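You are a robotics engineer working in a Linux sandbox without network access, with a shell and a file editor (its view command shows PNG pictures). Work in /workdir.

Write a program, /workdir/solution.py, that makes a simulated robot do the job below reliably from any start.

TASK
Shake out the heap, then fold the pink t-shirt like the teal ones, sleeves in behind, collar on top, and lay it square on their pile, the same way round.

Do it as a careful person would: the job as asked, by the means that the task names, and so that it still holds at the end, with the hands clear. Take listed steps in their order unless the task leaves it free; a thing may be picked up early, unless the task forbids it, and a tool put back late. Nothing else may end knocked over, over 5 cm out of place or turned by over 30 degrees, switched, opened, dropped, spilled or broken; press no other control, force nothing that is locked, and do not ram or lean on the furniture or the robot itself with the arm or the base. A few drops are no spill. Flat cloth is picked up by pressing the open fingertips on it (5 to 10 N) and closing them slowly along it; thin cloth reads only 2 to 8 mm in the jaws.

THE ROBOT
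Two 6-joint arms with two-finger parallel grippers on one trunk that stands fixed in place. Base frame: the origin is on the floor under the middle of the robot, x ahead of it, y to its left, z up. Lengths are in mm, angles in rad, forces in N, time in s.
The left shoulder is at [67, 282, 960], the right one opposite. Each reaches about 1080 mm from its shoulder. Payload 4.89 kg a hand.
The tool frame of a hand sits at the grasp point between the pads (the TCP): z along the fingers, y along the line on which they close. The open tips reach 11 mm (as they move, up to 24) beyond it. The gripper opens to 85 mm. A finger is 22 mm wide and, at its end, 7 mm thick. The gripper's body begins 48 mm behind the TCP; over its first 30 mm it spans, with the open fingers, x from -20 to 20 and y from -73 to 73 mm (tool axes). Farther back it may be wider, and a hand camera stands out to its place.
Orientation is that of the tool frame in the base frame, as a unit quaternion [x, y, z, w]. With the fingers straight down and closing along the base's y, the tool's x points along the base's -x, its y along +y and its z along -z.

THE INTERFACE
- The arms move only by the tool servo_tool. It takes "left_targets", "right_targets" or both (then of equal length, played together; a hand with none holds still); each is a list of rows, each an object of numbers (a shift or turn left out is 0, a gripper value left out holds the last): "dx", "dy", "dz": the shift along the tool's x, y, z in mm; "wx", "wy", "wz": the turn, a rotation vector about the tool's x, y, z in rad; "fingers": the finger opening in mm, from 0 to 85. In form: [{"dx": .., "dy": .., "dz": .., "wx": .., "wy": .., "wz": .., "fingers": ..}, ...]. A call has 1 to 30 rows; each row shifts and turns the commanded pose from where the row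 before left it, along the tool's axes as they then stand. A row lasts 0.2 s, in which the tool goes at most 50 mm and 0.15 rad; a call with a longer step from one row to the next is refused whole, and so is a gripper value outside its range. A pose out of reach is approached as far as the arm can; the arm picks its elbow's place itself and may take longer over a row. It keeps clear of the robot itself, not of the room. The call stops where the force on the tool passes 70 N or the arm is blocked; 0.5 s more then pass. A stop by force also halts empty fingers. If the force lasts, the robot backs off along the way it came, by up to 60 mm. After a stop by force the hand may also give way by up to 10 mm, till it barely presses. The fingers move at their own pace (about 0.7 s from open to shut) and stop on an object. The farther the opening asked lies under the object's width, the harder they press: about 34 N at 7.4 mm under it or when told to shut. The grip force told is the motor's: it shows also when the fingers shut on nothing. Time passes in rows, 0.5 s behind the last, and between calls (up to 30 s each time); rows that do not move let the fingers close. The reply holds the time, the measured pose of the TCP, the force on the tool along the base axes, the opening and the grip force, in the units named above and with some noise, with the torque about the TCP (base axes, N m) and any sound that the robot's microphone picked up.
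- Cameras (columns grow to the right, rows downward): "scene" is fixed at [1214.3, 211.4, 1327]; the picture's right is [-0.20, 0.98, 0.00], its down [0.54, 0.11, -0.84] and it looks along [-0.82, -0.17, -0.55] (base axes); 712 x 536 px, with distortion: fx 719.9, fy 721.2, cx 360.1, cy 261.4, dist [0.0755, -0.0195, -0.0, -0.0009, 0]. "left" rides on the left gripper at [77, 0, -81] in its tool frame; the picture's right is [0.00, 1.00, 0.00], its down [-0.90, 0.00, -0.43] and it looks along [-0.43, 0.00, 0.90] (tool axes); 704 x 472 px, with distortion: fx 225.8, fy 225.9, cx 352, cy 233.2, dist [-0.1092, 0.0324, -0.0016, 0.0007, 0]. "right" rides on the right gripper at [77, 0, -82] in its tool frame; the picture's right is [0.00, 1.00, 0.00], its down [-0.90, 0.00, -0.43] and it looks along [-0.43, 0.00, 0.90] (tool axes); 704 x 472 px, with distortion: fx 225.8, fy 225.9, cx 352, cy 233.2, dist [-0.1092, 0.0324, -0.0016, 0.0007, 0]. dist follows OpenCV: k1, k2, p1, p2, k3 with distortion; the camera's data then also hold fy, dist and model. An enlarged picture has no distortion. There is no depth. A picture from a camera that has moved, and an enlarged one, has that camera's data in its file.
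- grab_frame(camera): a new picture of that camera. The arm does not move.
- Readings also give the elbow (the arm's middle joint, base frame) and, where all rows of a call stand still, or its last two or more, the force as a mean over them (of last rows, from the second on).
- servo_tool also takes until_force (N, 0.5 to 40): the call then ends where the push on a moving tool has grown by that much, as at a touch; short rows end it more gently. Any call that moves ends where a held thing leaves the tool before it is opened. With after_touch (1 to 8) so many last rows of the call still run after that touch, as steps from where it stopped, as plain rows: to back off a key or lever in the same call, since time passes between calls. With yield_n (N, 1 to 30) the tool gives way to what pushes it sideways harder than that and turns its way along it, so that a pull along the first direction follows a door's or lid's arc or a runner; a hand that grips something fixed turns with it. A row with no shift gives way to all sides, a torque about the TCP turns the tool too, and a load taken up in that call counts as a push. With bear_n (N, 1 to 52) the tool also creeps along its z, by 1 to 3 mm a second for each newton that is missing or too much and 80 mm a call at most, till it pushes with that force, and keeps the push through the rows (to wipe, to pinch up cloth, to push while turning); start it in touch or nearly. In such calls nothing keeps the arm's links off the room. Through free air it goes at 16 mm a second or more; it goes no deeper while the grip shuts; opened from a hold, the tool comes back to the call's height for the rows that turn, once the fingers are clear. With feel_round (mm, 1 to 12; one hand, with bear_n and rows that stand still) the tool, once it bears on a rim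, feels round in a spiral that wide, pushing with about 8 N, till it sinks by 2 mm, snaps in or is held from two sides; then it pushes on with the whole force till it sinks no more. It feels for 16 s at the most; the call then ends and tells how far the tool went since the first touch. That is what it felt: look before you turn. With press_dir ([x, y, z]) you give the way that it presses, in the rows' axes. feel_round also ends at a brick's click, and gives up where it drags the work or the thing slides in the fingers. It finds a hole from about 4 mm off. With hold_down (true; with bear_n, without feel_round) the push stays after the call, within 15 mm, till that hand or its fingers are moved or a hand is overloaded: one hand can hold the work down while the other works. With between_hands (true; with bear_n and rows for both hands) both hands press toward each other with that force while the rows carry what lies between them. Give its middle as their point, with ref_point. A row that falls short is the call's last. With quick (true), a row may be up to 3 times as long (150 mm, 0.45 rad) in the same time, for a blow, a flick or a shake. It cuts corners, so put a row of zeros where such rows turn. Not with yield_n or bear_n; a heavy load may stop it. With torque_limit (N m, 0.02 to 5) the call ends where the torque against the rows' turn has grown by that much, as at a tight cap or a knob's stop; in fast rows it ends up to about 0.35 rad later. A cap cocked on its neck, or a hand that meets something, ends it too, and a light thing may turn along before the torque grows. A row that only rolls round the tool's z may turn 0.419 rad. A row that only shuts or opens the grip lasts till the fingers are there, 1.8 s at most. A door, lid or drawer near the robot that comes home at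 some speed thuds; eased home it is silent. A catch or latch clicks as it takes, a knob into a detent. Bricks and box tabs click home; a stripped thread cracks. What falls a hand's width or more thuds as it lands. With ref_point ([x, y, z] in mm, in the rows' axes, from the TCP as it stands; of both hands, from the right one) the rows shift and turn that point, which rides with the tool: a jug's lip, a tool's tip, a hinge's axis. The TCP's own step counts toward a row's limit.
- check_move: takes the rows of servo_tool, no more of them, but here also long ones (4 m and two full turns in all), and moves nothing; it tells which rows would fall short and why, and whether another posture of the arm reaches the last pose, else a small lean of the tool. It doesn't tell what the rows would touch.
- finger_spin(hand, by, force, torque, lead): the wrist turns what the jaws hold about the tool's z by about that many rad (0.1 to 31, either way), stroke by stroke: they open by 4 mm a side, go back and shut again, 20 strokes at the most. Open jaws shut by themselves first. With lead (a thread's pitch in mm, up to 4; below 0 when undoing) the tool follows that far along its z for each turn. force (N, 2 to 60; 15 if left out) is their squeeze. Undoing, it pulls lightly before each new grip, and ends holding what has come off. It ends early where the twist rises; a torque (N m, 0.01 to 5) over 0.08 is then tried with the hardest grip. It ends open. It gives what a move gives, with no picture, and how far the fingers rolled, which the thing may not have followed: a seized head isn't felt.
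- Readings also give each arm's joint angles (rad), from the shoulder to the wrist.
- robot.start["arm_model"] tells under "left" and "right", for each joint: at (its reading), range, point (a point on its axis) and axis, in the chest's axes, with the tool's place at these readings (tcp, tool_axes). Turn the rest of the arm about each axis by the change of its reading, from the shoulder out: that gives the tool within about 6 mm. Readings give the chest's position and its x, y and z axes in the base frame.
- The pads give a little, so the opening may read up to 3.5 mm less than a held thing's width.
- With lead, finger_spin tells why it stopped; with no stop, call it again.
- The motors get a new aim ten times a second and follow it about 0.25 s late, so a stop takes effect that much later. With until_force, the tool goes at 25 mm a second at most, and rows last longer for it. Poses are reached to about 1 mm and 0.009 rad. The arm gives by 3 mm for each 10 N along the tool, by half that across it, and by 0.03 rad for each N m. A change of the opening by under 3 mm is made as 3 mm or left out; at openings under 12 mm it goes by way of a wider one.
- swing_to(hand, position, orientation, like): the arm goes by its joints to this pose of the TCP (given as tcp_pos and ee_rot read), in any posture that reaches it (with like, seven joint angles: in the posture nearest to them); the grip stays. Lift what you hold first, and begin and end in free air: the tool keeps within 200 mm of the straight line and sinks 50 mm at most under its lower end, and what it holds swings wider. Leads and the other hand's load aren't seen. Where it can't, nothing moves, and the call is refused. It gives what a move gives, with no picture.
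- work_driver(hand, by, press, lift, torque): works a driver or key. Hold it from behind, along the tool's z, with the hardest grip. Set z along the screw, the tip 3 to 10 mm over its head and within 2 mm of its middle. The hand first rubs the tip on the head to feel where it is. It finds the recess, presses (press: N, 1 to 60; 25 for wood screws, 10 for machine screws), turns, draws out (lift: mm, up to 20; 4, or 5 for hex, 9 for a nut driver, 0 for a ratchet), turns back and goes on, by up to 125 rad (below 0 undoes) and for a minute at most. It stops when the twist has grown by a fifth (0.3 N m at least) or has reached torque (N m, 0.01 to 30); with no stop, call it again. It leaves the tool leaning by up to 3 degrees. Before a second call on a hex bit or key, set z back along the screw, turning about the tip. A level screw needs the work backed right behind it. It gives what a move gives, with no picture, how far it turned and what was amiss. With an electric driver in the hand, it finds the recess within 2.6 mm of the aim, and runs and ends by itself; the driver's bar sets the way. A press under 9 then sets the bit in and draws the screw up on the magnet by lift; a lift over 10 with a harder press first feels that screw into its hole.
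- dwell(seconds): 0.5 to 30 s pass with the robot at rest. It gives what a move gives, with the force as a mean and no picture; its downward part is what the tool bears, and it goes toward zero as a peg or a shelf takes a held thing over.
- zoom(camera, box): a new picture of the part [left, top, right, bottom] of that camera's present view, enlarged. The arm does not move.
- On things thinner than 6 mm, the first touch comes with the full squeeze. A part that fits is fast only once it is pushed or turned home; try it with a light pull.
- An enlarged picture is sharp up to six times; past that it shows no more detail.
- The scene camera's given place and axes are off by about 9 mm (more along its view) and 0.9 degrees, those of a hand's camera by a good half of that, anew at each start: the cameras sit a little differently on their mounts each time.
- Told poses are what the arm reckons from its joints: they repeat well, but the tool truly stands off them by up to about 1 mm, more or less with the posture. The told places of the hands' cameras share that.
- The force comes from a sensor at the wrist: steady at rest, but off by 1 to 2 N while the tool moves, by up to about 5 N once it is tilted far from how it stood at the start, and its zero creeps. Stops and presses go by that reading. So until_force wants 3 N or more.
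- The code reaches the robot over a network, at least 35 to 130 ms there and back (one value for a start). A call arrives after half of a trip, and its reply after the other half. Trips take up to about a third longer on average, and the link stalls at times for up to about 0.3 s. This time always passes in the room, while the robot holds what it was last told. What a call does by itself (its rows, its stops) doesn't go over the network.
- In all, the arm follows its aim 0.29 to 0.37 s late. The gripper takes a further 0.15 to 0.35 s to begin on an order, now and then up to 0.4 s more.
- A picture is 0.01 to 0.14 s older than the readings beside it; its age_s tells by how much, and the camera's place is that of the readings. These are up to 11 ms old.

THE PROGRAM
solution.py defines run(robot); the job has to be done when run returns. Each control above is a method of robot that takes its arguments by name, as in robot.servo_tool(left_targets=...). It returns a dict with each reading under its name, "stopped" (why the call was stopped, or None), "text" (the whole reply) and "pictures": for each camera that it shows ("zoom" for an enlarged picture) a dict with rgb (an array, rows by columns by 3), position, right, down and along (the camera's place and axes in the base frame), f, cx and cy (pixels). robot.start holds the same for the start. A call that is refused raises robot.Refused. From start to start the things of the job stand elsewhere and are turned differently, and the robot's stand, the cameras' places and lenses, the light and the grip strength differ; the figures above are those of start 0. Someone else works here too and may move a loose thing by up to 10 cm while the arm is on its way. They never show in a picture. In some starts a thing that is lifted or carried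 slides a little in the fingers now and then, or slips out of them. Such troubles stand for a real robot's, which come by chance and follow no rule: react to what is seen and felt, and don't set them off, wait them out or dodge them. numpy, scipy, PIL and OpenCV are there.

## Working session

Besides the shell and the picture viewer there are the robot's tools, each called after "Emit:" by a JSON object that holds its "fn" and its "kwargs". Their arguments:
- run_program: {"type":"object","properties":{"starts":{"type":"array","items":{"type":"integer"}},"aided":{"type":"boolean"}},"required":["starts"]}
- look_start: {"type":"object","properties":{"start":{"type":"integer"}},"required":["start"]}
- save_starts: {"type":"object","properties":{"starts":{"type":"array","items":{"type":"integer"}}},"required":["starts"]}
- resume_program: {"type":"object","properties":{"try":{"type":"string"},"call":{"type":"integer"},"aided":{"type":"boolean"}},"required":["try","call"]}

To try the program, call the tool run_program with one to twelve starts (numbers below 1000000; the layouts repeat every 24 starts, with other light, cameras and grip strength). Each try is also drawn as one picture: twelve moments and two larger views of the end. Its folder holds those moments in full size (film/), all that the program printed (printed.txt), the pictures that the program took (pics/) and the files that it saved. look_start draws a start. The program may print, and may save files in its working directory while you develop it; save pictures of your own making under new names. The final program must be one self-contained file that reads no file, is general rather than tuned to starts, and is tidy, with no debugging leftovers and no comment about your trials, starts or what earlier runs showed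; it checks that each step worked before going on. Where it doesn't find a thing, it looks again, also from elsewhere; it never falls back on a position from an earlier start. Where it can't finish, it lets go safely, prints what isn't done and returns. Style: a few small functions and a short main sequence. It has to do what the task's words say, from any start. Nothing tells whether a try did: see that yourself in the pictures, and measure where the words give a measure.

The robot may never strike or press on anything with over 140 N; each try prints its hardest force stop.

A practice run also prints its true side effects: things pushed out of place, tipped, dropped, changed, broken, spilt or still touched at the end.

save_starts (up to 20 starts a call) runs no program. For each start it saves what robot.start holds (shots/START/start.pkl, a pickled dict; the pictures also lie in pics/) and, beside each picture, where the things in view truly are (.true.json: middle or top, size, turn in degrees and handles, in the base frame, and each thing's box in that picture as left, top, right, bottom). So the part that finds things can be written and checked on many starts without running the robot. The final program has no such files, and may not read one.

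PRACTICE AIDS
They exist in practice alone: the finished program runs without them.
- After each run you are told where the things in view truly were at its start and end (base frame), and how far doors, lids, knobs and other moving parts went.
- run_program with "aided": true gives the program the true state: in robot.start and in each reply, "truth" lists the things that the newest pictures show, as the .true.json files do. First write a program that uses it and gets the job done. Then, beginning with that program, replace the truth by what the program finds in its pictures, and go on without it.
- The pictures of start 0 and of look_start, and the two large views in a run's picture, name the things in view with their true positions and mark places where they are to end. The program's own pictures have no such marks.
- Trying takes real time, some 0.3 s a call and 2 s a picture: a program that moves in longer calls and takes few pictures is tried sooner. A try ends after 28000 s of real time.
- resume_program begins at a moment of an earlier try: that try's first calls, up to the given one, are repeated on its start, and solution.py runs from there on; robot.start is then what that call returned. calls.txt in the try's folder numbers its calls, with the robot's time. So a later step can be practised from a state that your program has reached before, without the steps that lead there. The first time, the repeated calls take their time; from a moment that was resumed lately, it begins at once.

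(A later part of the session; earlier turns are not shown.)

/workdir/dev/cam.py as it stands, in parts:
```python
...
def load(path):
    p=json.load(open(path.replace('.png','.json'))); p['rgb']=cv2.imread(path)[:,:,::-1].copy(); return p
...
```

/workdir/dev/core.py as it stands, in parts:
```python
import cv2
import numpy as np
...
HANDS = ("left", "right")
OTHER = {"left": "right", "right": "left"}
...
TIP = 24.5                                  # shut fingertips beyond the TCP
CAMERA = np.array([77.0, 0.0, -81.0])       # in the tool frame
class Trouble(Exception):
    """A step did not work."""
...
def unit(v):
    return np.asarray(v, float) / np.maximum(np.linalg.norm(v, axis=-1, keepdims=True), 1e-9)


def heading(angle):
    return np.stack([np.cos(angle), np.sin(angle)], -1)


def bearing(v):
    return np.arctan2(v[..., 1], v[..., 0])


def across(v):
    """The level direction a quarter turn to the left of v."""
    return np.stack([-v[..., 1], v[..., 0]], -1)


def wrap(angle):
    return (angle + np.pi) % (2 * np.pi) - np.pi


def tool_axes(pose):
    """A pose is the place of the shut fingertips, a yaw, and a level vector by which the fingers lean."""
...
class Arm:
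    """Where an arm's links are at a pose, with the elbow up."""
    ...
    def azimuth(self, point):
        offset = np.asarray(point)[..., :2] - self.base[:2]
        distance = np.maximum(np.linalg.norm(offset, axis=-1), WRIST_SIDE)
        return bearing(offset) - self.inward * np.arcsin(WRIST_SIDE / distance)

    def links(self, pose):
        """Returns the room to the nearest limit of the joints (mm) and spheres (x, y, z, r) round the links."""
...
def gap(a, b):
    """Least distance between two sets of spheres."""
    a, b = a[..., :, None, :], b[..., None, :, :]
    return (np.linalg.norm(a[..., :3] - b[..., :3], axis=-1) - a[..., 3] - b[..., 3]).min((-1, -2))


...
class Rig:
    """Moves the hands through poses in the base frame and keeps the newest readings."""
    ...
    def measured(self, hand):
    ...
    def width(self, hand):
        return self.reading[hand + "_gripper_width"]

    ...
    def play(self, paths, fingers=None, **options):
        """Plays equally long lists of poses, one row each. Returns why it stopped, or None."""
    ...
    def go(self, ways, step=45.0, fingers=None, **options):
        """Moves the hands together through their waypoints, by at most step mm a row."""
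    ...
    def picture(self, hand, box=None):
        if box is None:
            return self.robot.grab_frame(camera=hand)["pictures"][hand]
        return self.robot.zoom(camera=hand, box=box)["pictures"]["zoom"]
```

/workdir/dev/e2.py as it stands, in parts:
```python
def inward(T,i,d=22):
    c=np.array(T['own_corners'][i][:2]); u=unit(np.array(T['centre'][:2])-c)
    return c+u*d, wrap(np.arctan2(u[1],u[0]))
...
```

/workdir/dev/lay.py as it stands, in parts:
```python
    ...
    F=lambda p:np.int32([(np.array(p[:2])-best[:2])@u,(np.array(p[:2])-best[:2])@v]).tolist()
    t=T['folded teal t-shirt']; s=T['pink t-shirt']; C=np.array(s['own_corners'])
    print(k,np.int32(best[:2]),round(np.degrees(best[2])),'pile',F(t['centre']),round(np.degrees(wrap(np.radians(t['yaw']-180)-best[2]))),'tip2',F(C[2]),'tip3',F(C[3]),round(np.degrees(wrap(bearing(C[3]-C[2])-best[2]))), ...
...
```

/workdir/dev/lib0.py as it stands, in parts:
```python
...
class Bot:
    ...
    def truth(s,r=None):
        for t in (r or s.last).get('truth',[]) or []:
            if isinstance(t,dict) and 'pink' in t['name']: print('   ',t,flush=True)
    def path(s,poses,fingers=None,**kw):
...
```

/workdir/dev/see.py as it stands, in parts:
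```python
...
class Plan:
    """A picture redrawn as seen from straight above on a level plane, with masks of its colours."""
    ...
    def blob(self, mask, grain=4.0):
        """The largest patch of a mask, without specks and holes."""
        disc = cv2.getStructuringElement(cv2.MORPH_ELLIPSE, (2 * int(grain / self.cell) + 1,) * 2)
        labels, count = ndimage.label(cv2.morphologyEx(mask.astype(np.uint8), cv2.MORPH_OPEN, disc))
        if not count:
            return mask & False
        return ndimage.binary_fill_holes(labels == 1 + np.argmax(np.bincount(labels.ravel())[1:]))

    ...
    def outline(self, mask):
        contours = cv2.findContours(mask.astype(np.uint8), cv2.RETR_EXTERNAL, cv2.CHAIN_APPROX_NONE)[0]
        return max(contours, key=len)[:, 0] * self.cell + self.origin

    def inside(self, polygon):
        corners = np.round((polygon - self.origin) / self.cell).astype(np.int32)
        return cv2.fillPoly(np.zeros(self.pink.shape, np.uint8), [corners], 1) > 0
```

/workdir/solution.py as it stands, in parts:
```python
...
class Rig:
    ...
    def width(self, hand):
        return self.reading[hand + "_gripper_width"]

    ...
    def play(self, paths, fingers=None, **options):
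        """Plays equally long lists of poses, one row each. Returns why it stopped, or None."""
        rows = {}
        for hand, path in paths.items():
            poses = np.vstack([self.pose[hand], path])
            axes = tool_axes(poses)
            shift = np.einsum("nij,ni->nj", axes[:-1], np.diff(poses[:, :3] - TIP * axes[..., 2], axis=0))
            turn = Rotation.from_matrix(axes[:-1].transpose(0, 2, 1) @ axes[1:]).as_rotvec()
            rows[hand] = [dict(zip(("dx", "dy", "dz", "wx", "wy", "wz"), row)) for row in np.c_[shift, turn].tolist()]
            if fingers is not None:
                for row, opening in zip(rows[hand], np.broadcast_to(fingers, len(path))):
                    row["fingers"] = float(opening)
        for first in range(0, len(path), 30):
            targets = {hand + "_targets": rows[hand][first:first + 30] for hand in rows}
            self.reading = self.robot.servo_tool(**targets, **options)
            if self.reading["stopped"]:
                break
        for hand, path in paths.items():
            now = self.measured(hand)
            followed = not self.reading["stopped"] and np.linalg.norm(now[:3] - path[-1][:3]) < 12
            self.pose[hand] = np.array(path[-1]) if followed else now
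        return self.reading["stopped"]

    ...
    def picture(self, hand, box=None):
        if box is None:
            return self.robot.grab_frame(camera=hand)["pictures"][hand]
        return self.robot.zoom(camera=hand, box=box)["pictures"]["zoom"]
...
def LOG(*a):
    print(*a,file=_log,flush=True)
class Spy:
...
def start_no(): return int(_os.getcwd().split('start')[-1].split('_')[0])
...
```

View /tmp/m.png

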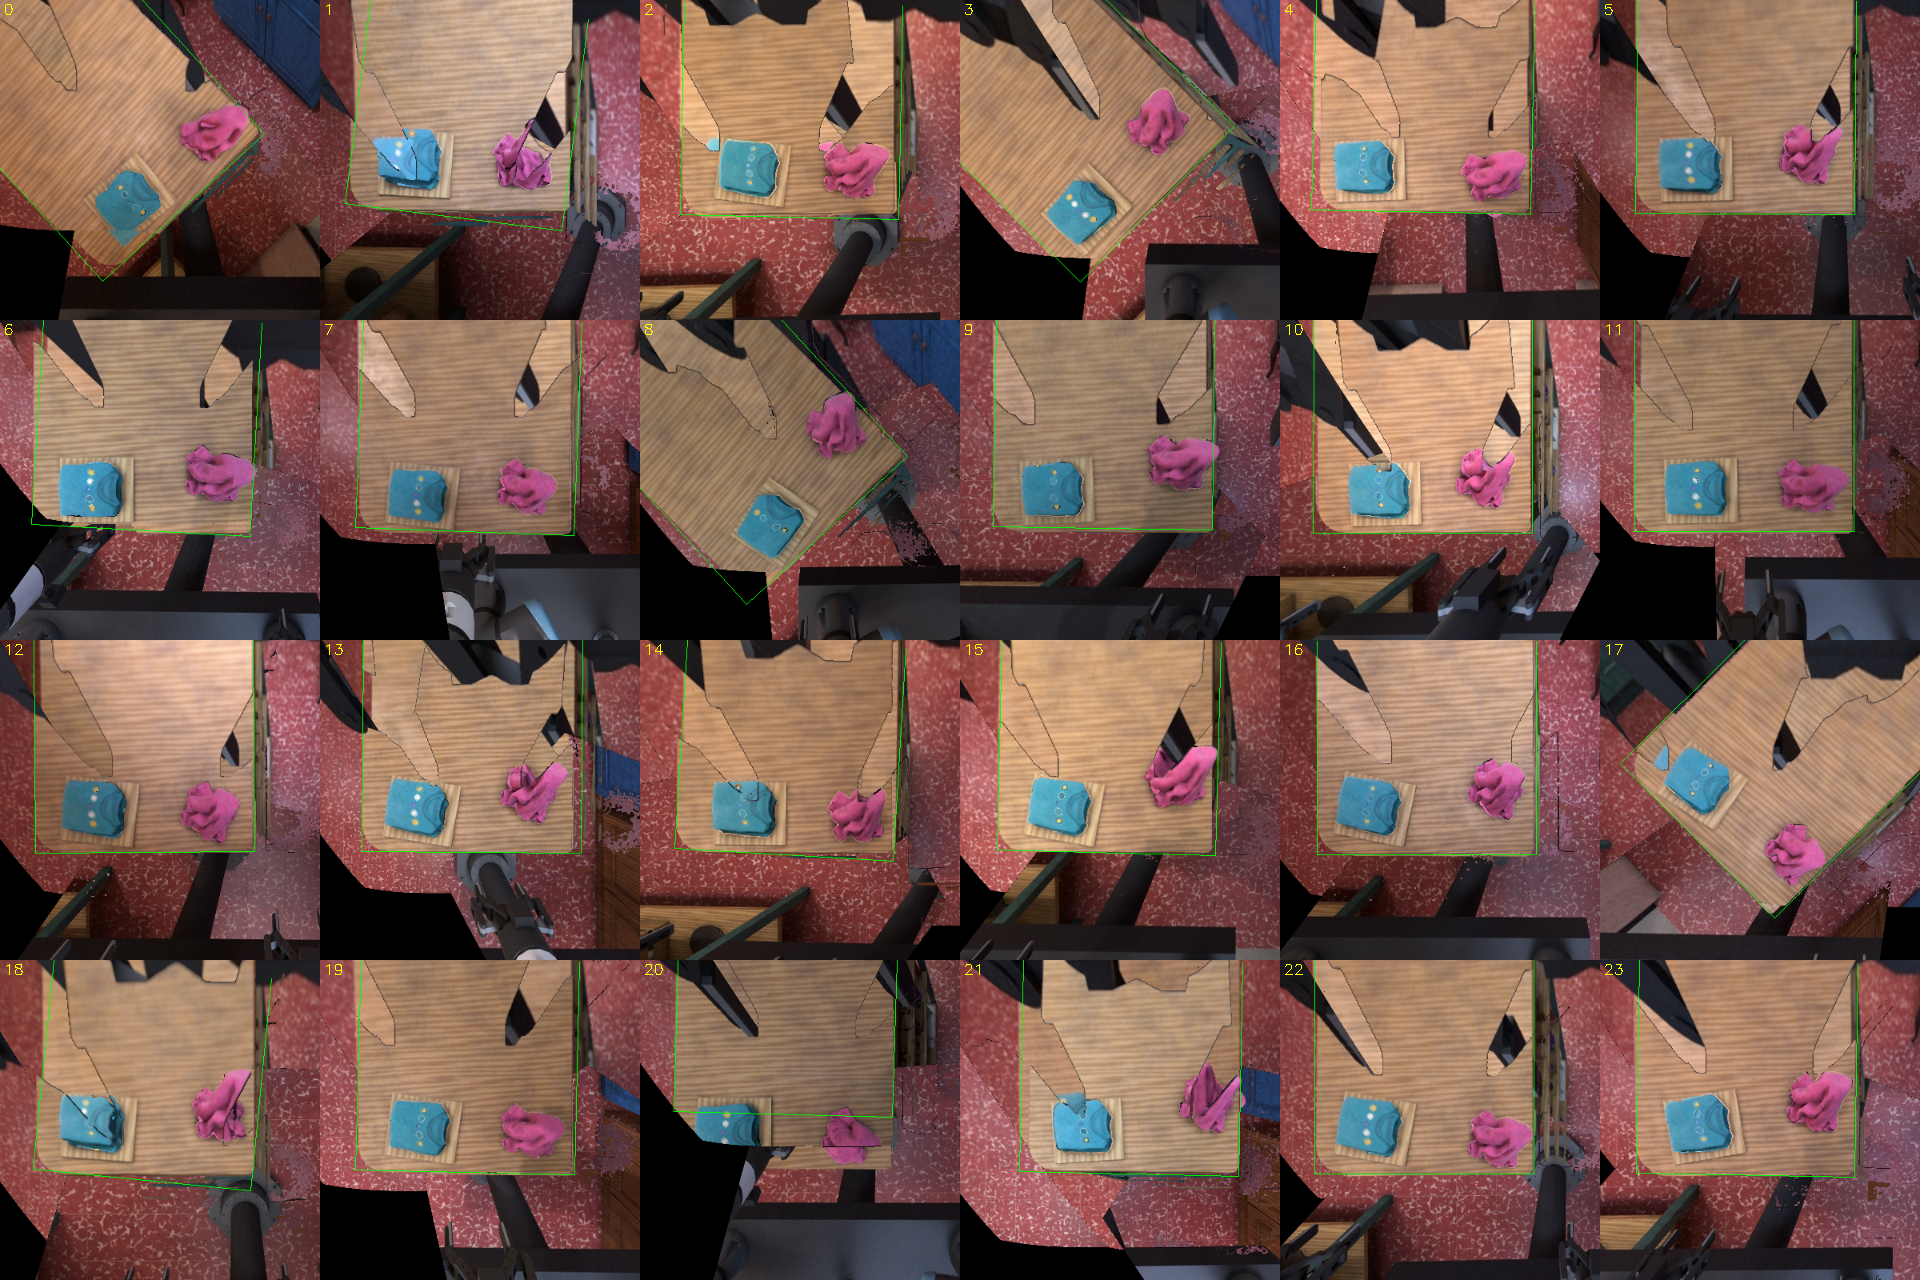

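```bash
cd /workdir && cat > /tmp/fix.py <<'EOF'
import pickle,numpy as np
L=pickle.load(open('/workdir/dev/layouts.pkl','rb'))
fx={0:(725,-190,45),1:(630,-115,0),3:(619,215,45),6:(385,-305,0),8:(595,165,45),14:(535,-92,0),18:(635,0,0),20:(285,-145,0),7:(245,88,0),21:(478,-445,0),17:(240,-100,-45),2:(530,-405,0)}
for k,v in L.items():
    t=v['table']
    if k in fx: v['table']=np.array([fx[k][0],fx[k][1],np.radians(fx[k][2])])
    else: v['table']=np.array([t[0]+3,t[1],0.])
pickle.dump(L,open('/workdir/dev/layouts.pkl','wb'))
print(L[3]['start']['arm_model']['right'])
EOF
python3 /tmp/fix.py; python3 - <<'EOF'
import pickle,numpy as np
L=pickle.load(open('/workdir/dev/layouts.pkl','rb'))
for k,v in L.items():
    s=v['start']; print(k,s['left_tcp_pos'],s['right_tcp_pos'],s['left_ee_rot'],s['chest position'],np.int32(s['arm_model']['left']['point'][0]))
EOF
```

```text
{'at': [0.5058, 0.38188, 0.0, 1.33518, 1.71601, 1.5708, 0.50492], 'range': [[-2.96706, 2.96706], [-1.65806, 1.95477], [0.0, 0.0], [0.03491, 2.86234], [-1.15192, 4.76475], [-2.96706, 2.96706], [-3.05433, 3.05433]], 'point': [[60.0, -420.0, 0.0], [-6.9, -299.3, 0.0], [-6.9, -299.3, 0.0], [195.1, -337.2, 394.4], [534.4, -149.2, 337.3], [472.9, -38.2, 337.3], [560.3, 10.3, 237.2]], 'axis': [[0.0, 0.0, 1.0], [-0.4845, 0.8748, 0.0], [0.0, 0.0, 0.0], [-0.4845, 0.8748, 0.0], [0.4845, -0.8748, 0.0], [-0.8748, -0.4845, 0.0008], [-0.0007, -0.0004, -1.0]], 'slides': [False, False, False, False, False, False, False], 'tcp': [560.2, 10.2, 95.2], 'tool_axes': [[-1.0, -0.0009, 0.0007], [-0.0008, 1.0, -0.0004], [-0.0007, -0.0004, -1.0]]}
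0 [619.6, 314.6, 1093.6] [603.8, -173.1, 1101.4] [0.0, 1.0, 0.0, 0.0] [-0.1, 0.0, 960.2] [ 60 420   0]
1 [545.1, 267.4, 1011.3] [589.1, -297.3, 1103.9] [0.001, 1.0, 0.0, 0.0] [-0.0, -0.1, 959.9] [ 60 420   0]
2 [558.5, 48.9, 1070.6] [503.7, -538.2, 1107.5] [0.0, 1.0, 0.0, 0.0] [0.1, -0.0, 959.9] [ 60 420   0]
3 [389.4, 516.1, 1106.0] [560.2, 10.3, 1055.1] [0.0, 1.0, 0.001, 0.0] [0.2, 0.0, 960.2] [ 60 420   0]
4 [571.0, 195.3, 1035.4] [560.8, -215.7, 1095.0] [0.0, 1.0, 0.0, 0.0] [-0.1, 0.0, 960.0] [ 60 420   0]
5 [600.4, 237.6, 1018.4] [672.8, -245.2, 1042.6] [0.0, 1.0, 0.0, 0.0] [-0.1, -0.1, 960.0] [ 60 420   0]
6 [643.3, 70.2, 1004.8] [410.0, -428.5, 1008.7] [0.0, 1.0, 0.0, 0.0] [0.1, 0.2, 960.0] [ 60 420   0]
7 [461.0, 476.6, 1077.0] [472.5, 37.8, 1081.9] [0.001, 1.0, 0.001, 0.0] [0.1, 0.0, 960.1] [ 60 420   0]
8 [410.7, 459.2, 1096.3] [465.5, 90.3, 1067.4] [-0.002, 1.0, 0.0, 0.001] [0.2, 0.1, 959.9] [ 60 420   0]
9 [560.7, -19.9, 1081.8] [461.7, -511.7, 1072.7] [-0.001, 1.0, 0.0, 0.0] [-0.0, 0.1, 960.1] [ 60 420   0]
10 [530.0, 182.6, 1028.1] [651.8, -311.6, 1040.9] [0.0, 1.0, 0.0, 0.0] [0.0, 0.3, 960.0] [ 60 420   0]
11 [463.1, 540.8, 1019.6] [470.3, 63.3, 1062.8] [0.0, 1.0, 0.0, 0.0] [0.1, -0.1, 960.0] [ 60 420   0]
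12 [560.1, 22.8, 1057.9] [589.9, -400.6, 1027.2] [0.0, 1.0, 0.0, 0.0] [-0.0, -0.0, 960.0] [ 60 420   0]
13 [614.3, 270.1, 1007.8] [643.2, -281.2, 1065.7] [0.0, 1.0, 0.0, 0.0] [-0.1, 0.1, 959.9] [ 60 420   0]
14 [522.2, 203.6, 1049.2] [529.7, -183.4, 1105.2] [0.0, 1.0, 0.0, 0.0] [-0.0, -0.1, 959.9] [ 60 420   0]
15 [557.9, -51.3, 1032.3] [526.1, -601.8, 1087.1] [0.001, 1.0, 0.0, 0.0] [0.1, -0.2, 960.0] [ 60 420   0]
16 [472.3, -39.8, 1113.2] [447.5, -394.6, 1084.1] [0.0, 1.0, 0.0, 0.0] [-0.0, -0.1, 960.1] [ 60 420   0]
17 [556.4, 73.0, 1092.9] [510.6, -425.4, 1029.5] [0.0, 1.0, 0.0, -0.001] [0.1, 0.0, 960.1] [ 60 420   0]
18 [550.5, 300.1, 1029.0] [603.9, -108.0, 1074.2] [0.0, 1.0, 0.0, 0.0] [-0.1, 0.2, 959.8] [ 60 420   0]
19 [639.6, 334.9, 1094.8] [510.0, -231.9, 1106.8] [0.0, 1.0, 0.0, 0.0] [0.1, 0.0, 959.9] [ 60 420   0]
20 [608.0, 156.9, 1013.9] [668.9, -400.9, 1057.6] [0.0, 1.0, 0.0, 0.0] [0.1, -0.1, 959.9] [ 60 420   0]
21 [469.1, -68.3, 1106.4] [433.4, -450.0, 1086.8] [0.001, 1.0, 0.0, 0.0] [0.0, 0.1, 960.0] [ 60 420   0]
22 [616.4, 406.6, 1050.2] [588.7, -146.8, 1026.3] [0.0, 1.0, 0.0, 0.0] [0.1, -0.0, 960.1] [ 60 420   0]
23 [558.0, -50.3, 1038.9] [442.4, -471.1, 1043.5] [0.0, 1.0, 0.0, 0.0] [0.1, 0.0, 960.1] [ 60 420   0]
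```

```bash
cd /workdir && cat > dev/plan.py <<'EOF'


# ---------------------------------------------------------------- choosing postures

TILTS = [(0, 0)] + [(tilt, side) for tilt in (0.2, 0.4, 0.6, 0.8, 1.0) for side in range(12)]
LEANS = np.array([tilt * heading(side * np.pi / 6) for tilt, side in TILTS])     # ahead and left of the yaw
LEVEL = np.array([side % 6 == 0 and tilt < 0.9 for tilt, side in TILTS])         # both fingertips equally high
BENDS = np.square(LEANS[:, None] - LEANS).sum(-1)
OUT_OF_REACH = 30.0                                                              # cost of a way that can't be gone


def stop(place, height, jaws, touching=False):
    """A point on a hand's way: where the fingertips are, and the bearing along which they close."""
    return np.array([place[0], place[1], height, jaws, touching], float)


def shortfall(margin):
    """Cost of a margin in mm: none from 30 mm on, prohibitive under zero."""
    return np.square(np.maximum(30 - margin, 0) / 30) + np.where(margin < 0, OUT_OF_REACH, 0)


def cheapest(costs):
    """The run of leans, one for each stop, with the least cost and the least bending between them."""
    total, back = costs[0], []
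    for cost in costs[1:]:
        options = total + 2 * BENDS
        back.append(options.argmin(1))
        total = options.min(1) + cost
    run = [total.argmin()]
    for choice in back[::-1]:
        run.append(choice[run[-1]])
    return total.min(), np.array(run[::-1])


class Way:
    """One hand's stops with every lean that it might take at them."""

    def __init__(self, arm, stops, floor):
        yaw = stops[:, 3, None] - np.pi / 2
        leans = LEANS[:, :1] * heading(yaw) + LEANS[:, 1:] * across(heading(yaw))
        places = np.c_[stops[:, :3], yaw][:, None].repeat(len(LEANS), 1)
        self.poses = np.concatenate([places, leans], -1)
        room, self.spheres = arm.links(self.poses)
        clearance = (self.spheres[..., 2] - self.spheres[..., 3] - floor(self.spheres[..., :2])).min(-1)
        self.costs = np.square(LEANS).sum(-1) + shortfall(room) + shortfall(2 * clearance - 10)
        self.costs[(stops[:, 4:] > 0) & ~LEVEL] = np.inf
        self.cost, self.run = cheapest(self.costs)

    def chosen(self, values):
        return values[np.arange(len(values)), self.run]

    def avoid(self, other):
        distance = gap(self.spheres, other.chosen(other.spheres)[:, None])
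        self.cost, self.run = cheapest(self.costs + shortfall(distance - 10))
        return self.cost + other.chosen(other.costs).sum()


def postures(arms, stops, floor, turns=(-2, -1, 0, 1, 2)):
    """The cost and the poses of the best way through both hands' stops, with the jaws either way round."""
    ways = {}
    for hand, own in stops.items():
        middle = np.mean(own[:, 3] - np.pi / 2 - arms[hand].azimuth(own))
        ways[hand] = [Way(arms[hand], own + [0, 0, 0, turn * np.pi, 0], floor)
                      for turn in turns if abs(middle + turn * np.pi) < 3.1]
    if len(ways) == 1:
        way = min(ways[hand], key=lambda way: way.cost)
        return way.cost, {hand: way.chosen(way.poses)}
    best = np.inf, None
    for left, right in itertools.product(*ways.values()):
        if cheapest(left.costs)[0] + cheapest(right.costs)[0] < best[0]:
            right.run = cheapest(right.costs)[1]
            left.avoid(right), right.avoid(left)
            cost = left.avoid(right)
            if cost < best[0]:
                best = cost, {hand: way.chosen(way.poses) for hand, way in zip(ways, (left, right))}
    return best
EOF
cat > dev/tp.py <<'EOF'
import sys,pickle,time,itertools; sys.path.insert(0,'/workdir/dev')
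for f in('core','plan'): exec(open(f'/workdir/dev/{f}.py').read())
L=pickle.load(open('/workdir/dev/layouts.pkl','rb'))
def pair(far,mids,hs,half,a,touch):
    e=-across(a)  # toward the far side
    out={}
    for h,g in((far,1),(OTHER[far],-1)):
        out[h]=np.array([stop(m+e*g*half,740+z,bearing(a)%(2*np.pi),t) for m,z,t in zip(mids,hs,touch)])
    return out
for k,v in L.items():
    arms={h:Arm(v['start'],h) for h in HANDS}
    t=v['table']; V,U=heading(t[2]),across(heading(t[2])); pc=np.array(v['things']['folded teal t-shirt']['centre'][:2])
    floor=lambda p:740+50*(np.linalg.norm(p-pc,axis=-1)<160)
    t0=time.time(); s=''
    for far in HANDS:
        for vv in (170,):
            H=t[:2]+V*vv+U*20; a=U
            c1=postures(arms,pair(far,[H+a*d for d in(-50,100,250)],[320,170,25],210,a,[0,0,0]),floor,range(-3,4))[0]
            c2=postures(arms,pair(far,[H+a*d for d in(20,200,450,220,0)],[0,280,410,200,12],140,a,[1,0,0,0,0]),floor,range(-3,4))[0]
            c3=postures(arms,pair(far,[H+a*d for d in(370,200,20)],[0,170,25],65,a,[1,0,0]),floor,range(-3,4))[0]
            s+=f' | far={far[0]} {c1:6.1f} {c2:6.1f} {c3:6.1f}'
    print(k,s,'%.2fs'%(time.time()-t0))
EOF
python3 dev/tp.py
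```

```text
0  | far=l    1.3    0.8    1.2 | far=r   36.7   71.0    4.1 0.74s
1  | far=l   35.8    4.1    1.7 | far=r   36.9   59.6   69.9 0.80s
2  | far=l   94.8   91.0    3.2 | far=r    0.9    1.6    1.8 0.44s
3  | far=l    0.2    2.3   33.7 | far=r  220.9  410.7  182.3 0.65s
4  | far=l    1.2    0.5    1.5 | far=r    0.5    3.5    1.4 0.52s
5  | far=l    1.3    0.9    0.8 | far=r    1.0   41.4   37.8 0.54s
6  | far=l    1.7    0.7    0.5 | far=r    0.4    0.5    1.0 0.43s
7  | far=l    0.2    1.6   33.3 | far=r    1.0   39.2   51.7 0.39s
8  | far=l    0.1    2.8   33.4 | far=r  160.3  238.8  142.5 0.54s
9  | far=l   45.4   78.7    1.4 | far=r    1.0    0.5    0.7 0.48s
10  | far=l    1.2    0.5    1.7 | far=r    0.5   34.2   34.7 0.69s
11  | far=l    0.2   33.9   39.3 | far=r    1.5   54.2   65.8 0.49s
12  | far=l   36.7   34.8    1.0 | far=r    0.5    1.4    0.7 0.53s
13  | far=l    1.9    1.7    1.0 | far=r    0.8   39.6   35.9 0.64s
14  | far=l    1.2    0.9    1.7 | far=r    1.3   44.0   73.5 0.72s
15  | far=l   96.1   96.3    2.7 | far=r    1.2    1.4    1.0 0.45s
16  | far=l    2.9    2.0    0.8 | far=r    0.9    0.5    1.1 0.27s
17  | far=l    0.7    1.3    2.9 | far=r    0.0    0.5    0.9 0.28s
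18  | far=l    2.1   35.7   41.1 | far=r   82.1  160.1   91.2 0.36s
19  | far=l    0.7    0.5    0.7 | far=r    0.3    3.8    2.0 0.35s
20  | far=l    0.2    0.0    1.0 | far=r    0.2    1.2    0.4 0.42s
21  | far=l   90.3   89.3    2.0 | far=r    1.0    1.1    0.7 0.34s
22  | far=l    0.4    2.7   35.4 | far=r   34.7   65.2   65.2 0.54s
23  | far=l   42.2   39.3    1.2 | far=r    0.7    0.6    1.0 0.30s
```

```bash
cd /workdir && sed -i 's/^import cv2$/import itertools\n\nimport cv2/' dev/core.py && cat > dev/ex2.py <<'EOF'
TABLES=TABLES_
def tipext(w): return np.sqrt(57.15**2-(w/2-5.3)**2)-32.4
def Z(z): return np.array([0,0,z,0,0,0.])
def XY(v): return np.r_[v,0,0,0,0]
class Room: pass
def arcway(arm,a,b,top,n=8):
    t=np.linspace(0,1,n+1)[1:,None]; way=a+t*(b-a)
    pa,pb=a[:2]-arm.base[:2],b[:2]-arm.base[:2]
    way[:,:2]=arm.base[:2]+(np.linalg.norm(pa)+t*(np.linalg.norm(pb)-np.linalg.norm(pa)))*heading(bearing(pa)+t[:,0]*(bearing(pb)-bearing(pa)))
    way[:,2]=np.maximum(way[:,2],top)
    return way
def travel(rig,targets,top=None,fingers=None):
    top=R.table+(top or 75)
    low={h:[rig.pose[h]+Z(top-rig.pose[h][2])] for h in targets if rig.pose[h][2]<top-20}
    if low: rig.go(low,step=60,quick=True)
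    ways={h:arcway(rig.arm[h],rig.pose[h],p,top) for h,p in targets.items()}
    sp=lambda h,p:rig.arm[h].links(p)[1]
    orders=[[list(targets)]]
    if len(targets)==2:
        S={h:sp(h,ways[h]) for h in HANDS}
        gs=[gap(S['left'],S['right']).min()]+[min(gap(S[h],sp(OTHER[h],rig.pose[OTHER[h]])).min(),gap(S[OTHER[h]],S[h][-1]).min()) for h in HANDS]
        i=0 if gs[0]>20 else int(np.argmax(gs)); 
        if i: LOG('travel gaps',np.int32(gs))
        orders=[[[list(HANDS)],[['left'],['right']],[['right'],['left']]][i]]
    for group in orders[0]:
        n=max(int(np.ceil(max(np.linalg.norm(np.diff(np.vstack([rig.pose[h],ways[h]])[:,:3],axis=0),axis=1).sum()/105,np.linalg.norm(targets[h][3:]-rig.pose[h][3:])/.38))) for h in group)+1
        P={}
        for h in group:
            w=arcway(rig.arm[h],rig.pose[h],targets[h],top,n)
            P[h]=np.vstack([w,targets[h]])
        rig.go({h:P[h] for h in group},step=140,fingers=fingers,quick=True)
    for h in targets:
        m=rig.measured(h)
        if np.linalg.norm(m[:3]-targets[h][:3])>15: LOG('SHORT',h,np.round(m,2),np.round(targets[h],2)); raise Trouble('short')
def parked(rig,hand,points):
    arm=rig.arm[hand]
    for az in (-.3,0,.3,.6,.9):
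        p=arm.base[:2]+430*heading(-arm.inward*az)
        if np.linalg.norm(np.asarray(points)[:,:2]-p,axis=1).min()>430: break
    return np.r_[p,R.table+320,arm.azimuth(p),0,0]
def alone(rig,hand,pose,points,**kw):
    t={hand:pose}; o=OTHER[hand]; park=parked(rig,o,points)
    if np.linalg.norm(rig.pose[o][:3]-park[:3])>20: t[o]=park
    travel(rig,t,**kw)
def look(rig,c,tag='',z=None,hands=HANDS,h=460,top=None):
    z=z or R.table; best=None
    for hand in hands:
        arm=rig.arm[hand]; yaw=float(bearing(np.array(c)-arm.base[:2]))
        for tilt in (0,.12,.24,.36,-.12):
            p=np.r_[0,0,0,yaw,heading(yaw)*tilt]; ax=tool_axes(p)
            cam=np.r_[c-heading(yaw)*h*np.sin(tilt+.11),z+h*np.cos(tilt)]
            p[:3]=cam-ax@(CAMERA-[0,0,TIP])
            cost=shortfall(arm.links(p)[0])+abs(tilt)*3+np.linalg.norm(p[:2]-rig.pose[hand][:2])/1500
            if best is None or cost<best[0]: best=cost,hand,p
    _,hand,p=best
    alone(rig,hand,p,[c,p[:2]],top=top)
    LOG('LOOK',tag,ROBOT.n+1,'at',int(c[0]),int(c[1]),int(z),'%.3f'%R.turn)
    pl=Plan(rig.picture(hand,[150,0,550,290]),c,z+2)
    m=pl.blob(pl.pink&pl.inside(R.poly))
    return pl.outline(m)
def choose(rig,options):
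    res=[postures(rig.arm,o,R.floor,range(-3,4)) for o in options]
    i=int(np.argmin([r[0]+.15*j for j,r in enumerate(res)])); LOG('plan',[round(float(r[0]),1) for r in res],i)
    return res[i][1]
def pinch(rig,ways,inward=None,w=44,top=None,bear=None,thick=0):
    """ways[h][0] is where the fingers are once shut"""
    first={h:way[0].copy() for h,way in ways.items()}
    off={h:XY(-inward[h]*w/2) if inward else XY([0,0]) for h in ways}
    hover={h:first[h]+off[h]+Z(45) for h in ways}
    if len(ways)==1:
        h=list(ways)[0]; alone(rig,h,hover[h],ways[h],fingers=w,top=top)
    else: travel(rig,hover,fingers=w,top=top)
    for h in ways: rig.pose[h][:3]=rig.measured(h)[:3]
    dz={h:-(TIP-tipext(w))*np.cos(np.linalg.norm(first[h][4:]))+thick for h in ways}
    rig.go({h:[first[h]+off[h]+Z(12),first[h]+off[h]+Z(dz[h])] for h in ways},step=35)
    if bear:
        rig.play({h:[rig.pose[h]]*2 for h in ways},fingers=[w,0],bear_n=bear)
        for h in ways: rig.pose[h][:3]=rig.measured(h)[:3]
    elif inward:
        rig.play({h:[first[h]+off[h]/2+Z(dz[h]/2),first[h],first[h]] for h in ways},fingers=0)
        if max(rig.width(h) for h in ways)>12: rig.play({h:[first[h]] for h in ways},fingers=0)
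    else:
        rig.play({h:[first[h]] for h in ways},fingers=0)
def release(rig,hands,w=30):
    rig.play({h:[rig.pose[h]] for h in hands},fingers=w)
def pairs(points,jaws,touch,far):
    """points: list of (far place, near place, height)"""
    return {h:np.array([stop(p[i],R.table+p[2],j if np.isscalar(j) else j[i],t) for p,j,t in zip(points,jaws,touch)]) for i,h in enumerate((far,OTHER[far]))}
def stretch(rig,ways,e,far,reach=45):
    sg={far:1,OTHER[far]:-1}
    rig.go({h:[rig.pose[h]+XY(e*sg[h]*reach)] for h in HANDS},step=10,until_force=3)
    d=(rig.pose[far]-rig.pose[OTHER[far]])[:2]@e; LOG('span',d); return d
def respan(ways,e,far,d):
    mid=(ways['left'][:,:2]+ways['right'][:,:2])/2
    for h,g in((far,1),(OTHER[far],-1)): ways[h][:,:2]=mid+e*g*d/2
def jaw(v,ref): return ref+wrap(2*(bearing(v)-ref))/2
def shake_out(rig,H,a):
    e=-across(a); ja=float(bearing(a))%(2*np.pi)
    O=look(rig,R.heap,'heap',top=150); D=np.linalg.norm(O[:,None]-O,axis=-1); i,j=np.unravel_index(D.argmax(),D.shape)
    t3,t2=sorted((O[i],O[j]),key=lambda p:-p@e); c=O.mean(0)
    C=np.array(ROBOT.truth['own_corners'])[:,:2]; LOG('tips err',np.int32(t2-C[2]),np.int32(t3-C[3]))
    u3,u2=unit(c-t3),unit(c-t2); g3,g2=t3+u3*22,t2+u2*22
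    j0=(jaw(across(u3),ja),jaw(across(u2),ja))
    line=lambda d,z,half=200:(H+a*d+e*half,H+a*d-e*half,z)
    pts=[(g3,g2,0),(g3+u3*-15,g2+u2*-15,120),line(20,320,185),line(20,320,215),line(-40,290),line(115,160),line(270,25)]
    opts=[pairs(pts,[j0,j0]+[ja]*5,[1]+[0]*6,f) for f in HANDS]
    W=choose(rig,opts); far=max(HANDS,key=lambda h:W[h][-1][:2]@e); R.far=far
    pinch(rig,W,w=45,top=150)
    rig.go({h:W[h][1:3] for h in HANDS})
    d=stretch(rig,W,e,far); respan(W,e,far,d-8)
    rig.play({h:[rig.pose[h]+XY(a*45*k) for k in (1,-1,0,0)] for h in HANDS},quick=True)
    rig.go({h:W[h][4:] for h in HANDS}); release(rig,HANDS)
def spread(rig,H,a,v):
    e=-across(a); ja=float(bearing(a))%(2*np.pi)
    O=look(rig,H+a*170,'laid')
    c1,c0=O[np.argmax(O@(-a*1.5+e))],O[np.argmax(O@(-a*1.5-e))]
    C=np.array(ROBOT.truth['own_corners'])[:2,:2]; LOG('hem err',[np.int32(c-C[np.linalg.norm(C-c,axis=1).argmin()]) for c in(c0,c1)])
    ee=unit(c1-c0); dd=across(ee); jd=jaw(dd,ja)
    g1,g0=c1-ee*13+dd*19,c0+ee*13+dd*19
    line=lambda d,z,half=138:(H+a*d+e*half,H+a*d-e*half,z)
    pts=[(g1,g0,0),(g1+a*150,g0+a*150,220),line(400,430,125),line(470,410),line(450,365),line(232,188),line(15,12)]
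    W=choose(rig,[pairs(pts,[jd,jd]+[ja]*5,[1]+[0]*6,f) for f in HANDS]); far=max(HANDS,key=lambda h:W[h][-1][:2]@e)
    pinch(rig,W,{h:dd for h in HANDS})
    rig.go({h:W[h][1:3] for h in HANDS})
    d=stretch(rig,W,e,far,35); respan(W,e,far,d-4)
    if v==1: rig.play({h:[rig.pose[h]+XY(a*50*k) for k in (1,-1,1,-1,0,0)] for h in HANDS},quick=True)
    if v==2:
        rig.go({h:W[h][3:4] for h in HANDS}); rig.go({h:W[h][5:6] for h in HANDS},step=130,quick=True); rig.go({h:W[h][6:] for h in HANDS},step=40)
    else: rig.go({h:W[h][3:] for h in HANDS},step=40)
    release(rig,HANDS)
def frame(O,a):
    s=O@a; low=O[s<s.min()+.5*np.ptp(s)]; e=-across(a)
    angs=bearing(a)+np.radians(np.arange(-25,25.1,.5))
    sides=low[(low@a>s.min()+25)]
    a=heading(angs[np.argmin([np.ptp(sides@across(heading(t))) for t in angs])]); e=-across(a)
    y=sides@e; s=O@a; mid=(y.max()+y.min())/2
    hem=np.median(s[(np.abs(O@e-mid)<70)&(s<s.mean())])
    return a*hem+e*mid,a,s.max()-hem,np.ptp(y)
def arcs(p,q,end,hmax=.42,z0=0):
    D=np.linalg.norm(q-p)
    return [(p,z0)]+[(p+(q-p)*t,z0+(end-z0)*t+k*hmax*D) for t,k in((.15,.55),(.4,.95),(.6,.95),(.88,.5),(1,0))]
def one(rig,pts,jaws,hands=HANDS):
    j=float(bearing(jaws))
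    opts=[{h:np.array([stop(p,R.table+z,j+dj,i==0) for i,(p,z) in enumerate(pts)])} for dj in(0,.35,-.35) for h in sorted(hands,key=lambda h:np.linalg.norm(rig.arm[h].base[:2]-pts[0][0]))]
    return choose(rig,opts)
def turn_in(rig,p,q,end=12):
    d=unit(q-p); W=one(rig,arcs(p,q,end),d); h=list(W)[0]
    jw=across(heading(W[h][0][3])); pinch(rig,W,{h:jw*np.sign(jw@d)}); rig.go({h:W[h][1:]},step=35); release(rig,[h])
def sides(rig,H,a,hw=88):
    O=look(rig,H+a*200,'flat'); H,a,L,Wd=frame(O,a); e=-across(a); LOG('frame',H,a,L,Wd)
    s,y=(O-H)@a,(O-H)@e
    for g in(1,-1):
        k=np.argmax(g*y-1e3*(s<.5*L)); out=(g*y>g*y[k]-12)&(s>.5*L); sc=(s[out].min()+s[out].max())/2; yc=g*y[k]-22
        turn_in(rig,H+a*sc+e*g*yc,H+a*sc+e*g*(2*hw-yc+6))
        yc=(g*y)[(s>12)&(s<35)].max()-20
        turn_in(rig,H+a*20+e*g*yc,H+a*20+e*g*(2*hw-yc+6))
    O=look(rig,H+a*200,'strip'); s,y=(O-H)@a,(O-H)@e; n=0
    for g in(1,-1):
        k=np.argmax(g*y)
        if g*y[k]>hw+16:
            out=(g*y>g*y[k]-6)&(np.abs(s-s[k])<50); sc=s[out].mean(); yc=g*y[k]-20; n+=1
            turn_in(rig,H+a*sc+e*g*yc,H+a*sc+e*g*min(2*hw-yc,hw-25),18)
    if n: O=look(rig,H+a*200,'strip2')
    return O,a
EOF
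cat > dev/e5.py <<'EOF'
def setup(robot):
    global ROBOT,R
    ROBOT=robot=Spy(robot); rig=Rig(robot); R=Room(); t=np.array(TABLES[start_no()%24]); V,U=heading(t[2]),across(heading(t[2]))
    R.table=740; R.turn=t[2]; R.poly=np.array([t[:2]+V*v+U*u for v,u in((-20,-20),(900,-20),(900,820),(-20,820))])
    T=robot.start['truth']; teal=max([x for x in T if 'teal' in x['name']],key=lambda x:x['centre'][2])
    R.pile=np.array(teal['centre'][:2]); R.pa=heading(np.radians(teal['yaw']-90)); R.heap=np.array(robot.truth['centre'][:2])
    R.floor=lambda p:740+50*(np.linalg.norm(p-R.pile,axis=-1)<160)
    return robot,rig,t[:2]+V*185+U*22,U
def two(rig,pts,jaws,inward,w=44,step=40,thick=0):
    j=jaws if isinstance(jaws,list) else [jaws]*len(pts)
    W=choose(rig,[pairs(pts,j,[1]+[0]*(len(pts)-1),f) for f in HANDS]); e=unit(pts[0][0]-pts[0][1]); far=max(HANDS,key=lambda h:W[h][0][:2]@e)
    pinch(rig,W,{far:inward[0],OTHER[far]:inward[1]},w=w,thick=thick); rig.go({h:W[h][1:] for h in HANDS},step=step); release(rig,HANDS,24)
def snap(): ROBOT.grab_frame(camera='scene')
def open_pressed(rig,h,z):
    p=rig.pose[h].copy(); ws=[8,8,28,48,66,85,85]; rig.play({h:[np.r_[p[:2],z-(TIP-tipext(max(w,10))),p[3:]] for w in ws]},fingers=ws)
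def run(robot):
    robot,rig,H,a=setup(robot); k=(start_no()//24)%12
    sv=k%3; hv=(k//3+k)%3; LOG('variant',f'k{k} spread{sv} half{hv}')
    shake_out(rig,H,a); spread(rig,H,a,sv); O,a=sides(rig,H,a)
    H,a,L,Wd=frame(O,a); e=-across(a); LOG('frame',H,a,L,Wd); ja=float(bearing(a))%(2*np.pi)
    pa=R.pa; pe=-across(pa); PC=R.pile; jp=jaw(pa,ja)
    y,ds,w=((62,26,44),(70,46,54),(Wd/2-20,38,44))[hv]
    inw=(-e,e) if hv==2 else (-a,-a); jj=ja+np.pi/2*(hv==2)
    at=lambda c,z,y,e=e:(c+e*y,c-e*y,z)
    if k==0:
        l=L-ds; Hp=PC-pa*97
        two(rig,[at(H+a*l,0,y),at(H+a*(l-60),150,y),at(H+a*200,l+75,y),at(Hp,l+75,y,pe),at(Hp+pa*5,l+45,y,pe),at(Hp+pa*197,l-197+45,y,pe),at(Hp+pa*120,50+95,y,pe),at(Hp+pa*ds,50+22,y,pe)],[jj]*3+[jj+jp-ja]*5,inw,w)
    elif k==1:
        two(rig,[at(p,z,62) for p,z in arcs(H+a*19,H+a*(L-30),24)],ja,(a,a))
        O=look(rig,H+a*300,'half'); s=(O-H)@a; f=H+a*(s.min()+22)
        two(rig,[at(f,0,62),at(f+a*50,130,62),at(PC-pa*140,265,62,pe),at(PC-pa*105,240,62,pe),at(PC,150,62,pe),at(PC+pa*82,70,62,pe)],[ja]*2+[jp]*4,(a,a),w=54,thick=1)
    else:
        if k==11:
            W=one(rig,arcs(H+a*(L-30),H+a*30,26),e); h=list(W)[0]; pinch(rig,W,w=85,bear=7); rig.go({h:W[h][1:]},step=40); open_pressed(rig,h,740+6)
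        else: two(rig,[at(p,z,y) for p,z in arcs(H+a*(L-ds),H+a*ds,24)],jj,inw,w)
        O=look(rig,H+a*110,'half'); s,yy=(O-H)@a,(O-H)@e; s1=np.median(s[(np.abs(yy)<50)&(s>100)]); near_=s>s1-40; ym=(yy[near_].max()+yy[near_].min())/2; hw=np.ptp(yy[near_])/2
        F=H+a*s1+e*ym; G=PC+pa*97; gapd=(G-F)@pa
        def mv(pts,jaws,inward=None,w=54,bear=None,step=35,mid=None,thick=1):
            W=one(rig,pts,jaws,['left']); h='left'; jw=across(heading(W[h][0][3]))
            pinch(rig,W,{h:jw*np.sign(jw@inward)} if inward is not None else None,w=w,bear=bear,thick=thick)
            if mid: rig.go({h:W[h][1:mid+1]},step=step); snap(); rig.go({h:W[h][mid+1:]},step=step)
            else: rig.go({h:W[h][1:]},step=step)
        if k in(2,3):
            z=(62,110)[k-2]
            mv([(F-a*24,0),(F,20),(G-pa*300,25),(G-pa*225,z),(G-pa*150,z),(G-pa*20,62)],a,-a,mid=4); release(rig,['left'])
        elif k in(4,11):
            mv([(F-a*18,0),(F,20),(G-pa*300,25),(G-pa*235,75),(G-pa*150,75),(G-pa*18,66)],e,None,85,7,mid=4,thick=4); open_pressed(rig,'left',790+6)
        elif k in(5,6):
            c=F-a*100
            mv([(c,0),(c,160),(PC,160),(PC,66)],(e,a)[k-5],None,85,7,mid=2,thick=4); open_pressed(rig,'left',790+6)
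        elif k==7:
            d=unit(a-e); c=F-e*hw-d*26; g=G-pe*90-unit(pa-pe)*26; back=unit(pa-pe)
            mv([(c,0),(c+a*30,20),(g-back*300,20),(g-back*270,62),(g-back*150,62),(g,62)],d,-d,mid=4); release(rig,['left'])
        elif k in(8,9):
            mv([(F-a*24,0),(F,12),(G-pa*255,14)],a,-a); release(rig,['left'])
            O=look(rig,G-pa*330,'near',hands=['left'])
            for g in(1,-1):
                c=O[np.argmax(O@(pa+g*pe))]; d=unit(pa+g*pe) if k==8 else pa; p=c-pa*22-pe*g*18; t=G-pa*165+pe*g*70
                mv([(p,0),(p,60),((p+t)/2,80),(t,62)],d,-d); release(rig,['left'])
                O=look(rig,G-pa*250,'corner',hands=['left'],z=765)
            pl=O[np.abs((O-G)@pe)<30]; F=G+pa*((pl-G)@pa).max()
            mv([(F-pa*24,50),(F,60),(G-pa*20,60)],pa,-pa); release(rig,['left'])
        elif k==10:
            two(rig,[at(F-a*24,0,62),at(F,25,62),at(G-pa*300,30,62,pe),at(G-pa*225,70,62,pe),at(G-pa*20,64,62,pe)],[ja]*2+[jp]*3,(-a,-a),w=54,thick=1)
    look(rig,PC,'placed',z=795,hands=['left'],h=400); snap()
EOF
cat > dev/mk.py <<'EOF'
import sys,pickle,numpy as np
L=pickle.load(open('/workdir/dev/layouts.pkl','rb'))
s=''.join(open(f'/workdir/dev/{f}.py').read() for f in sys.argv[1:])
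open('/workdir/solution.py','w').write(s.replace('TABLES_',repr({k:np.round(v['table'],4).tolist() for k,v in L.items()})))
EOF
python3 dev/mk.py core plan see dbg ex2 e5; python3 -c "import ast;ast.parse(open('solution.py').read())"; python3 - <<'EOF'
import pickle,numpy as np
p=pickle.load(open('/workdir/runs/007_start6/p022_zoom.pkl','rb')); print({k:v for k,v in p.items() if k not in('rgb','truth')})
import cv2; print(cv2.imdecode(p['rgb'],1).shape)
EOF
```

```text
{'position': array([ 533.4,  -75.3, 1197.6]), 'right': array([0.0022, 1.    , 0.0011]), 'down': array([ 0.9031, -0.0024,  0.4295]), 'along': array([ 4.295e-01,  1.000e-04, -9.031e-01]), 'f': 338.8, 'cx': 356.0, 'cy': 380.3, 'age_s': 0.02}
(474, 704, 3)
```

```bash
cd /workdir && cat > dev/mock.py <<'EOF'
import sys,pickle,os,numpy as np,time,cv2
from scipy.spatial.transform import Rotation
L=pickle.load(open('/workdir/dev/layouts.pkl','rb'))
class Mock:
    class Refused(Exception): pass
    def __init__(s,k):
        v=L[k%24]; s.start=dict(v['start']); s.start['truth']=list(v['things'].values()); s.r=dict(s.start); s.t=0
    def reply(s): 
        r=dict(s.r); r.update(clock=round(s.t,1),stopped=None,text='',pictures={}); return r
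    def servo_tool(s,quick=False,until_force=None,**kw):
        for h in('left','right'):
            rows=kw.get(h+'_targets')
            if not rows: continue
            assert len(rows)<=30
            p=np.array(s.r[h+'_tcp_pos']); R=Rotation.from_quat(s.r[h+'_ee_rot'])
            for row in rows[:2 if until_force else 99]:
                d=np.array([row.get(k,0) for k in('dx','dy','dz')]); w=np.array([row.get(k,0) for k in('wx','wy','wz')])
                assert np.linalg.norm(d)<=50*(1+2*quick)+1e-6 and np.linalg.norm(w)<=.15*(1+2*quick)+1e-6,(d,w,quick)
                p=p+R.apply(d); R=R*Rotation.from_rotvec(w)
                if 'fingers' in row: s.r[h+'_gripper_width']=max(row['fingers'],3)
            s.r[h+'_tcp_pos']=np.round(p,2).tolist(); s.r[h+'_ee_rot']=R.as_quat().tolist(); n=len(rows)
        s.t+=.2*n+.7; r=s.reply()
        if until_force: r['stopped']='force'
        return r
    def grab_frame(s,camera): return s.reply()
    def zoom(s,camera,box):
        r=s.reply(); r['pictures']={'zoom':dict(rgb=np.zeros((9,9,3),'u1'),position=[0,0,1e3],right=[1,0,0],down=[0,1,0],along=[0,0,-1],f=100,cx=4,cy=4)}; return r
def dense(P):
    P=np.array(P,float); return np.vstack([np.linspace(a,b,int(np.linalg.norm(b-a)/3)+2) for a,b in zip(P,np.roll(P,-1,0))])
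for k in map(int,sys.argv[1:]):
    os.makedirs(f'/tmp/mock/0_start{k}',exist_ok=True); os.chdir(f'/tmp/mock/0_start{k}')
    G={}; exec(compile(open('/workdir/solution.py').read(),'solution.py','exec'),G)
    t=L[k%24]['table']; V,U=G['heading'](t[2]),G['across'](G['heading'](t[2])); H=t[:2]+V*185+U*22
    sym=lambda P,H=H:dense([H+U*s+V*y for s,y in P+[(s,-y) for s,y in P[::-1]]])
    real=G['look']; 
    class FakePlan:
        def __init__(s,*a): s.pink=1
        inside=blob=lambda s,m:1
        outline=lambda s,m:0
    G['Plan']=FakePlan
    def look(rig,c,tag='',**kw):
        real(rig,c,tag,**kw)
        if tag=='heap': 
            C=np.array(L[k%24]['things']['pink t-shirt']['own_corners'])[:,:2]; return dense(C[[0,1,2,3]])
        if tag=='laid': return sym([(40,135),(200,150),(270,220)])
        if tag=='flat': return sym([(0,148),(220,150),(250,200),(350,130),(390,50)])
        if tag.startswith('strip'): return sym([(0,88),(370,88),(390,50)])
        if tag=='half': return sym([(0,88),(195,88)]) if (k//24)%12!=1 else sym([(195,88),(390,88)])
        return sym([(0,88),(195,88)],np.array(c)-U*100)
    G['look']=look; m=Mock(k); t0=time.time()
    try: G['run'](m); res='ok'
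    except G['Trouble'] as e: res='TROUBLE '+str(e)
    log=open('log.txt').read().split('\n')
    print(k,k%24,res,'sim %.0f cpu %.1f'%(m.t,time.time()-t0),[min(eval(l[5:l.index(']')+1])) for l in log if l.startswith('plan')],[l for l in log if l.startswith('travel')])
EOF
python3 dev/mock.py $(for k in 0 1 2 3 4 5 6 7 8 9 10 11; do echo $((288+24*k+ (k%2?20:6) )); done) 19 17 16 $((19+48)) $((17+48)) $((16+48)) 2>&1 | tail -30
```

```text
294 6 ok sim 90 cpu 1.8 [1.5, 0.7, 0.0, 0.0, 0.0, 0.0, 2.3] []
332 20 ok sim 104 cpu 1.8 [0.4, 0.2, 0.0, 0.0, 0.0, 0.0, 1.3, 2.1] ['travel gaps [ 19 -22  47]']
342 6 ok sim 98 cpu 1.9 [1.5, 0.7, 0.0, 0.0, 0.0, 0.0, 1.7, 0.0] []
380 20 ok sim 101 cpu 1.7 [0.4, 0.2, 0.0, 0.0, 0.0, 0.0, 0.6, 0.0] ['travel gaps [17 -8 31]', 'travel gaps [ 7 26  2]']
390 6 ok sim 102 cpu 1.6 [1.5, 0.7, 0.0, 0.0, 0.0, 0.0, 1.7, 0.0] []
428 20 ok sim 102 cpu 1.7 [0.4, 0.2, 0.0, 0.0, 0.0, 0.0, 0.9, 0.0] []
438 6 ok sim 101 cpu 1.7 [1.5, 0.7, 0.0, 0.0, 0.0, 0.0, 1.7, 0.0] []
476 20 ok sim 102 cpu 2.0 [0.4, 0.2, 0.0, 0.0, 0.0, 0.0, 0.9, 0.0] []
486 6 ok sim 122 cpu 2.1 [1.5, 0.7, 0.0, 0.0, 0.0, 0.0, 0.8, 0.0, 0.0, 0.3, 0.0] []
524 20 ok sim 123 cpu 2.0 [0.4, 0.2, 0.0, 0.0, 0.0, 0.0, 0.9, 0.0, 0.1, 0.3, 0.0] []
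534 6 ok sim 100 cpu 2.0 [1.5, 0.7, 0.0, 0.0, 0.0, 0.0, 0.8, 1.9] []
572 20 ok sim 101 cpu 1.3 [0.4, 0.2, 0.0, 0.0, 0.0, 0.0, 0.0, 0.0] []
19 19 ok sim 91 cpu 1.2 [1.2, 0.9, 0.0, 0.0, 0.0, 0.0, 36.8] []
17 17 ok sim 90 cpu 2.0 [0.4, 0.8, 0.0, 0.0, 0.0, 0.0, 2.2] []
16 16 ok sim 95 cpu 2.2 [1.4, 0.8, 0.0, 0.0, 0.0, 0.0, 2.6] ['travel gaps [ 18 -38  31]', 'travel gaps [ 13  37 -41]']
67 19 ok sim 97 cpu 1.8 [1.2, 0.9, 0.0, 0.0, 0.0, 0.0, 1.7, 0.0] []
65 17 ok sim 98 cpu 1.9 [0.4, 0.8, 0.0, 0.0, 0.0, 0.0, 2.6, 0.0] []
64 16 ok sim 102 cpu 1.6 [1.4, 0.8, 0.0, 0.0, 0.0, 0.0, 1.8, 0.0] ['travel gaps [ 18 -38  31]', 'travel gaps [ 13  37 -41]']
```

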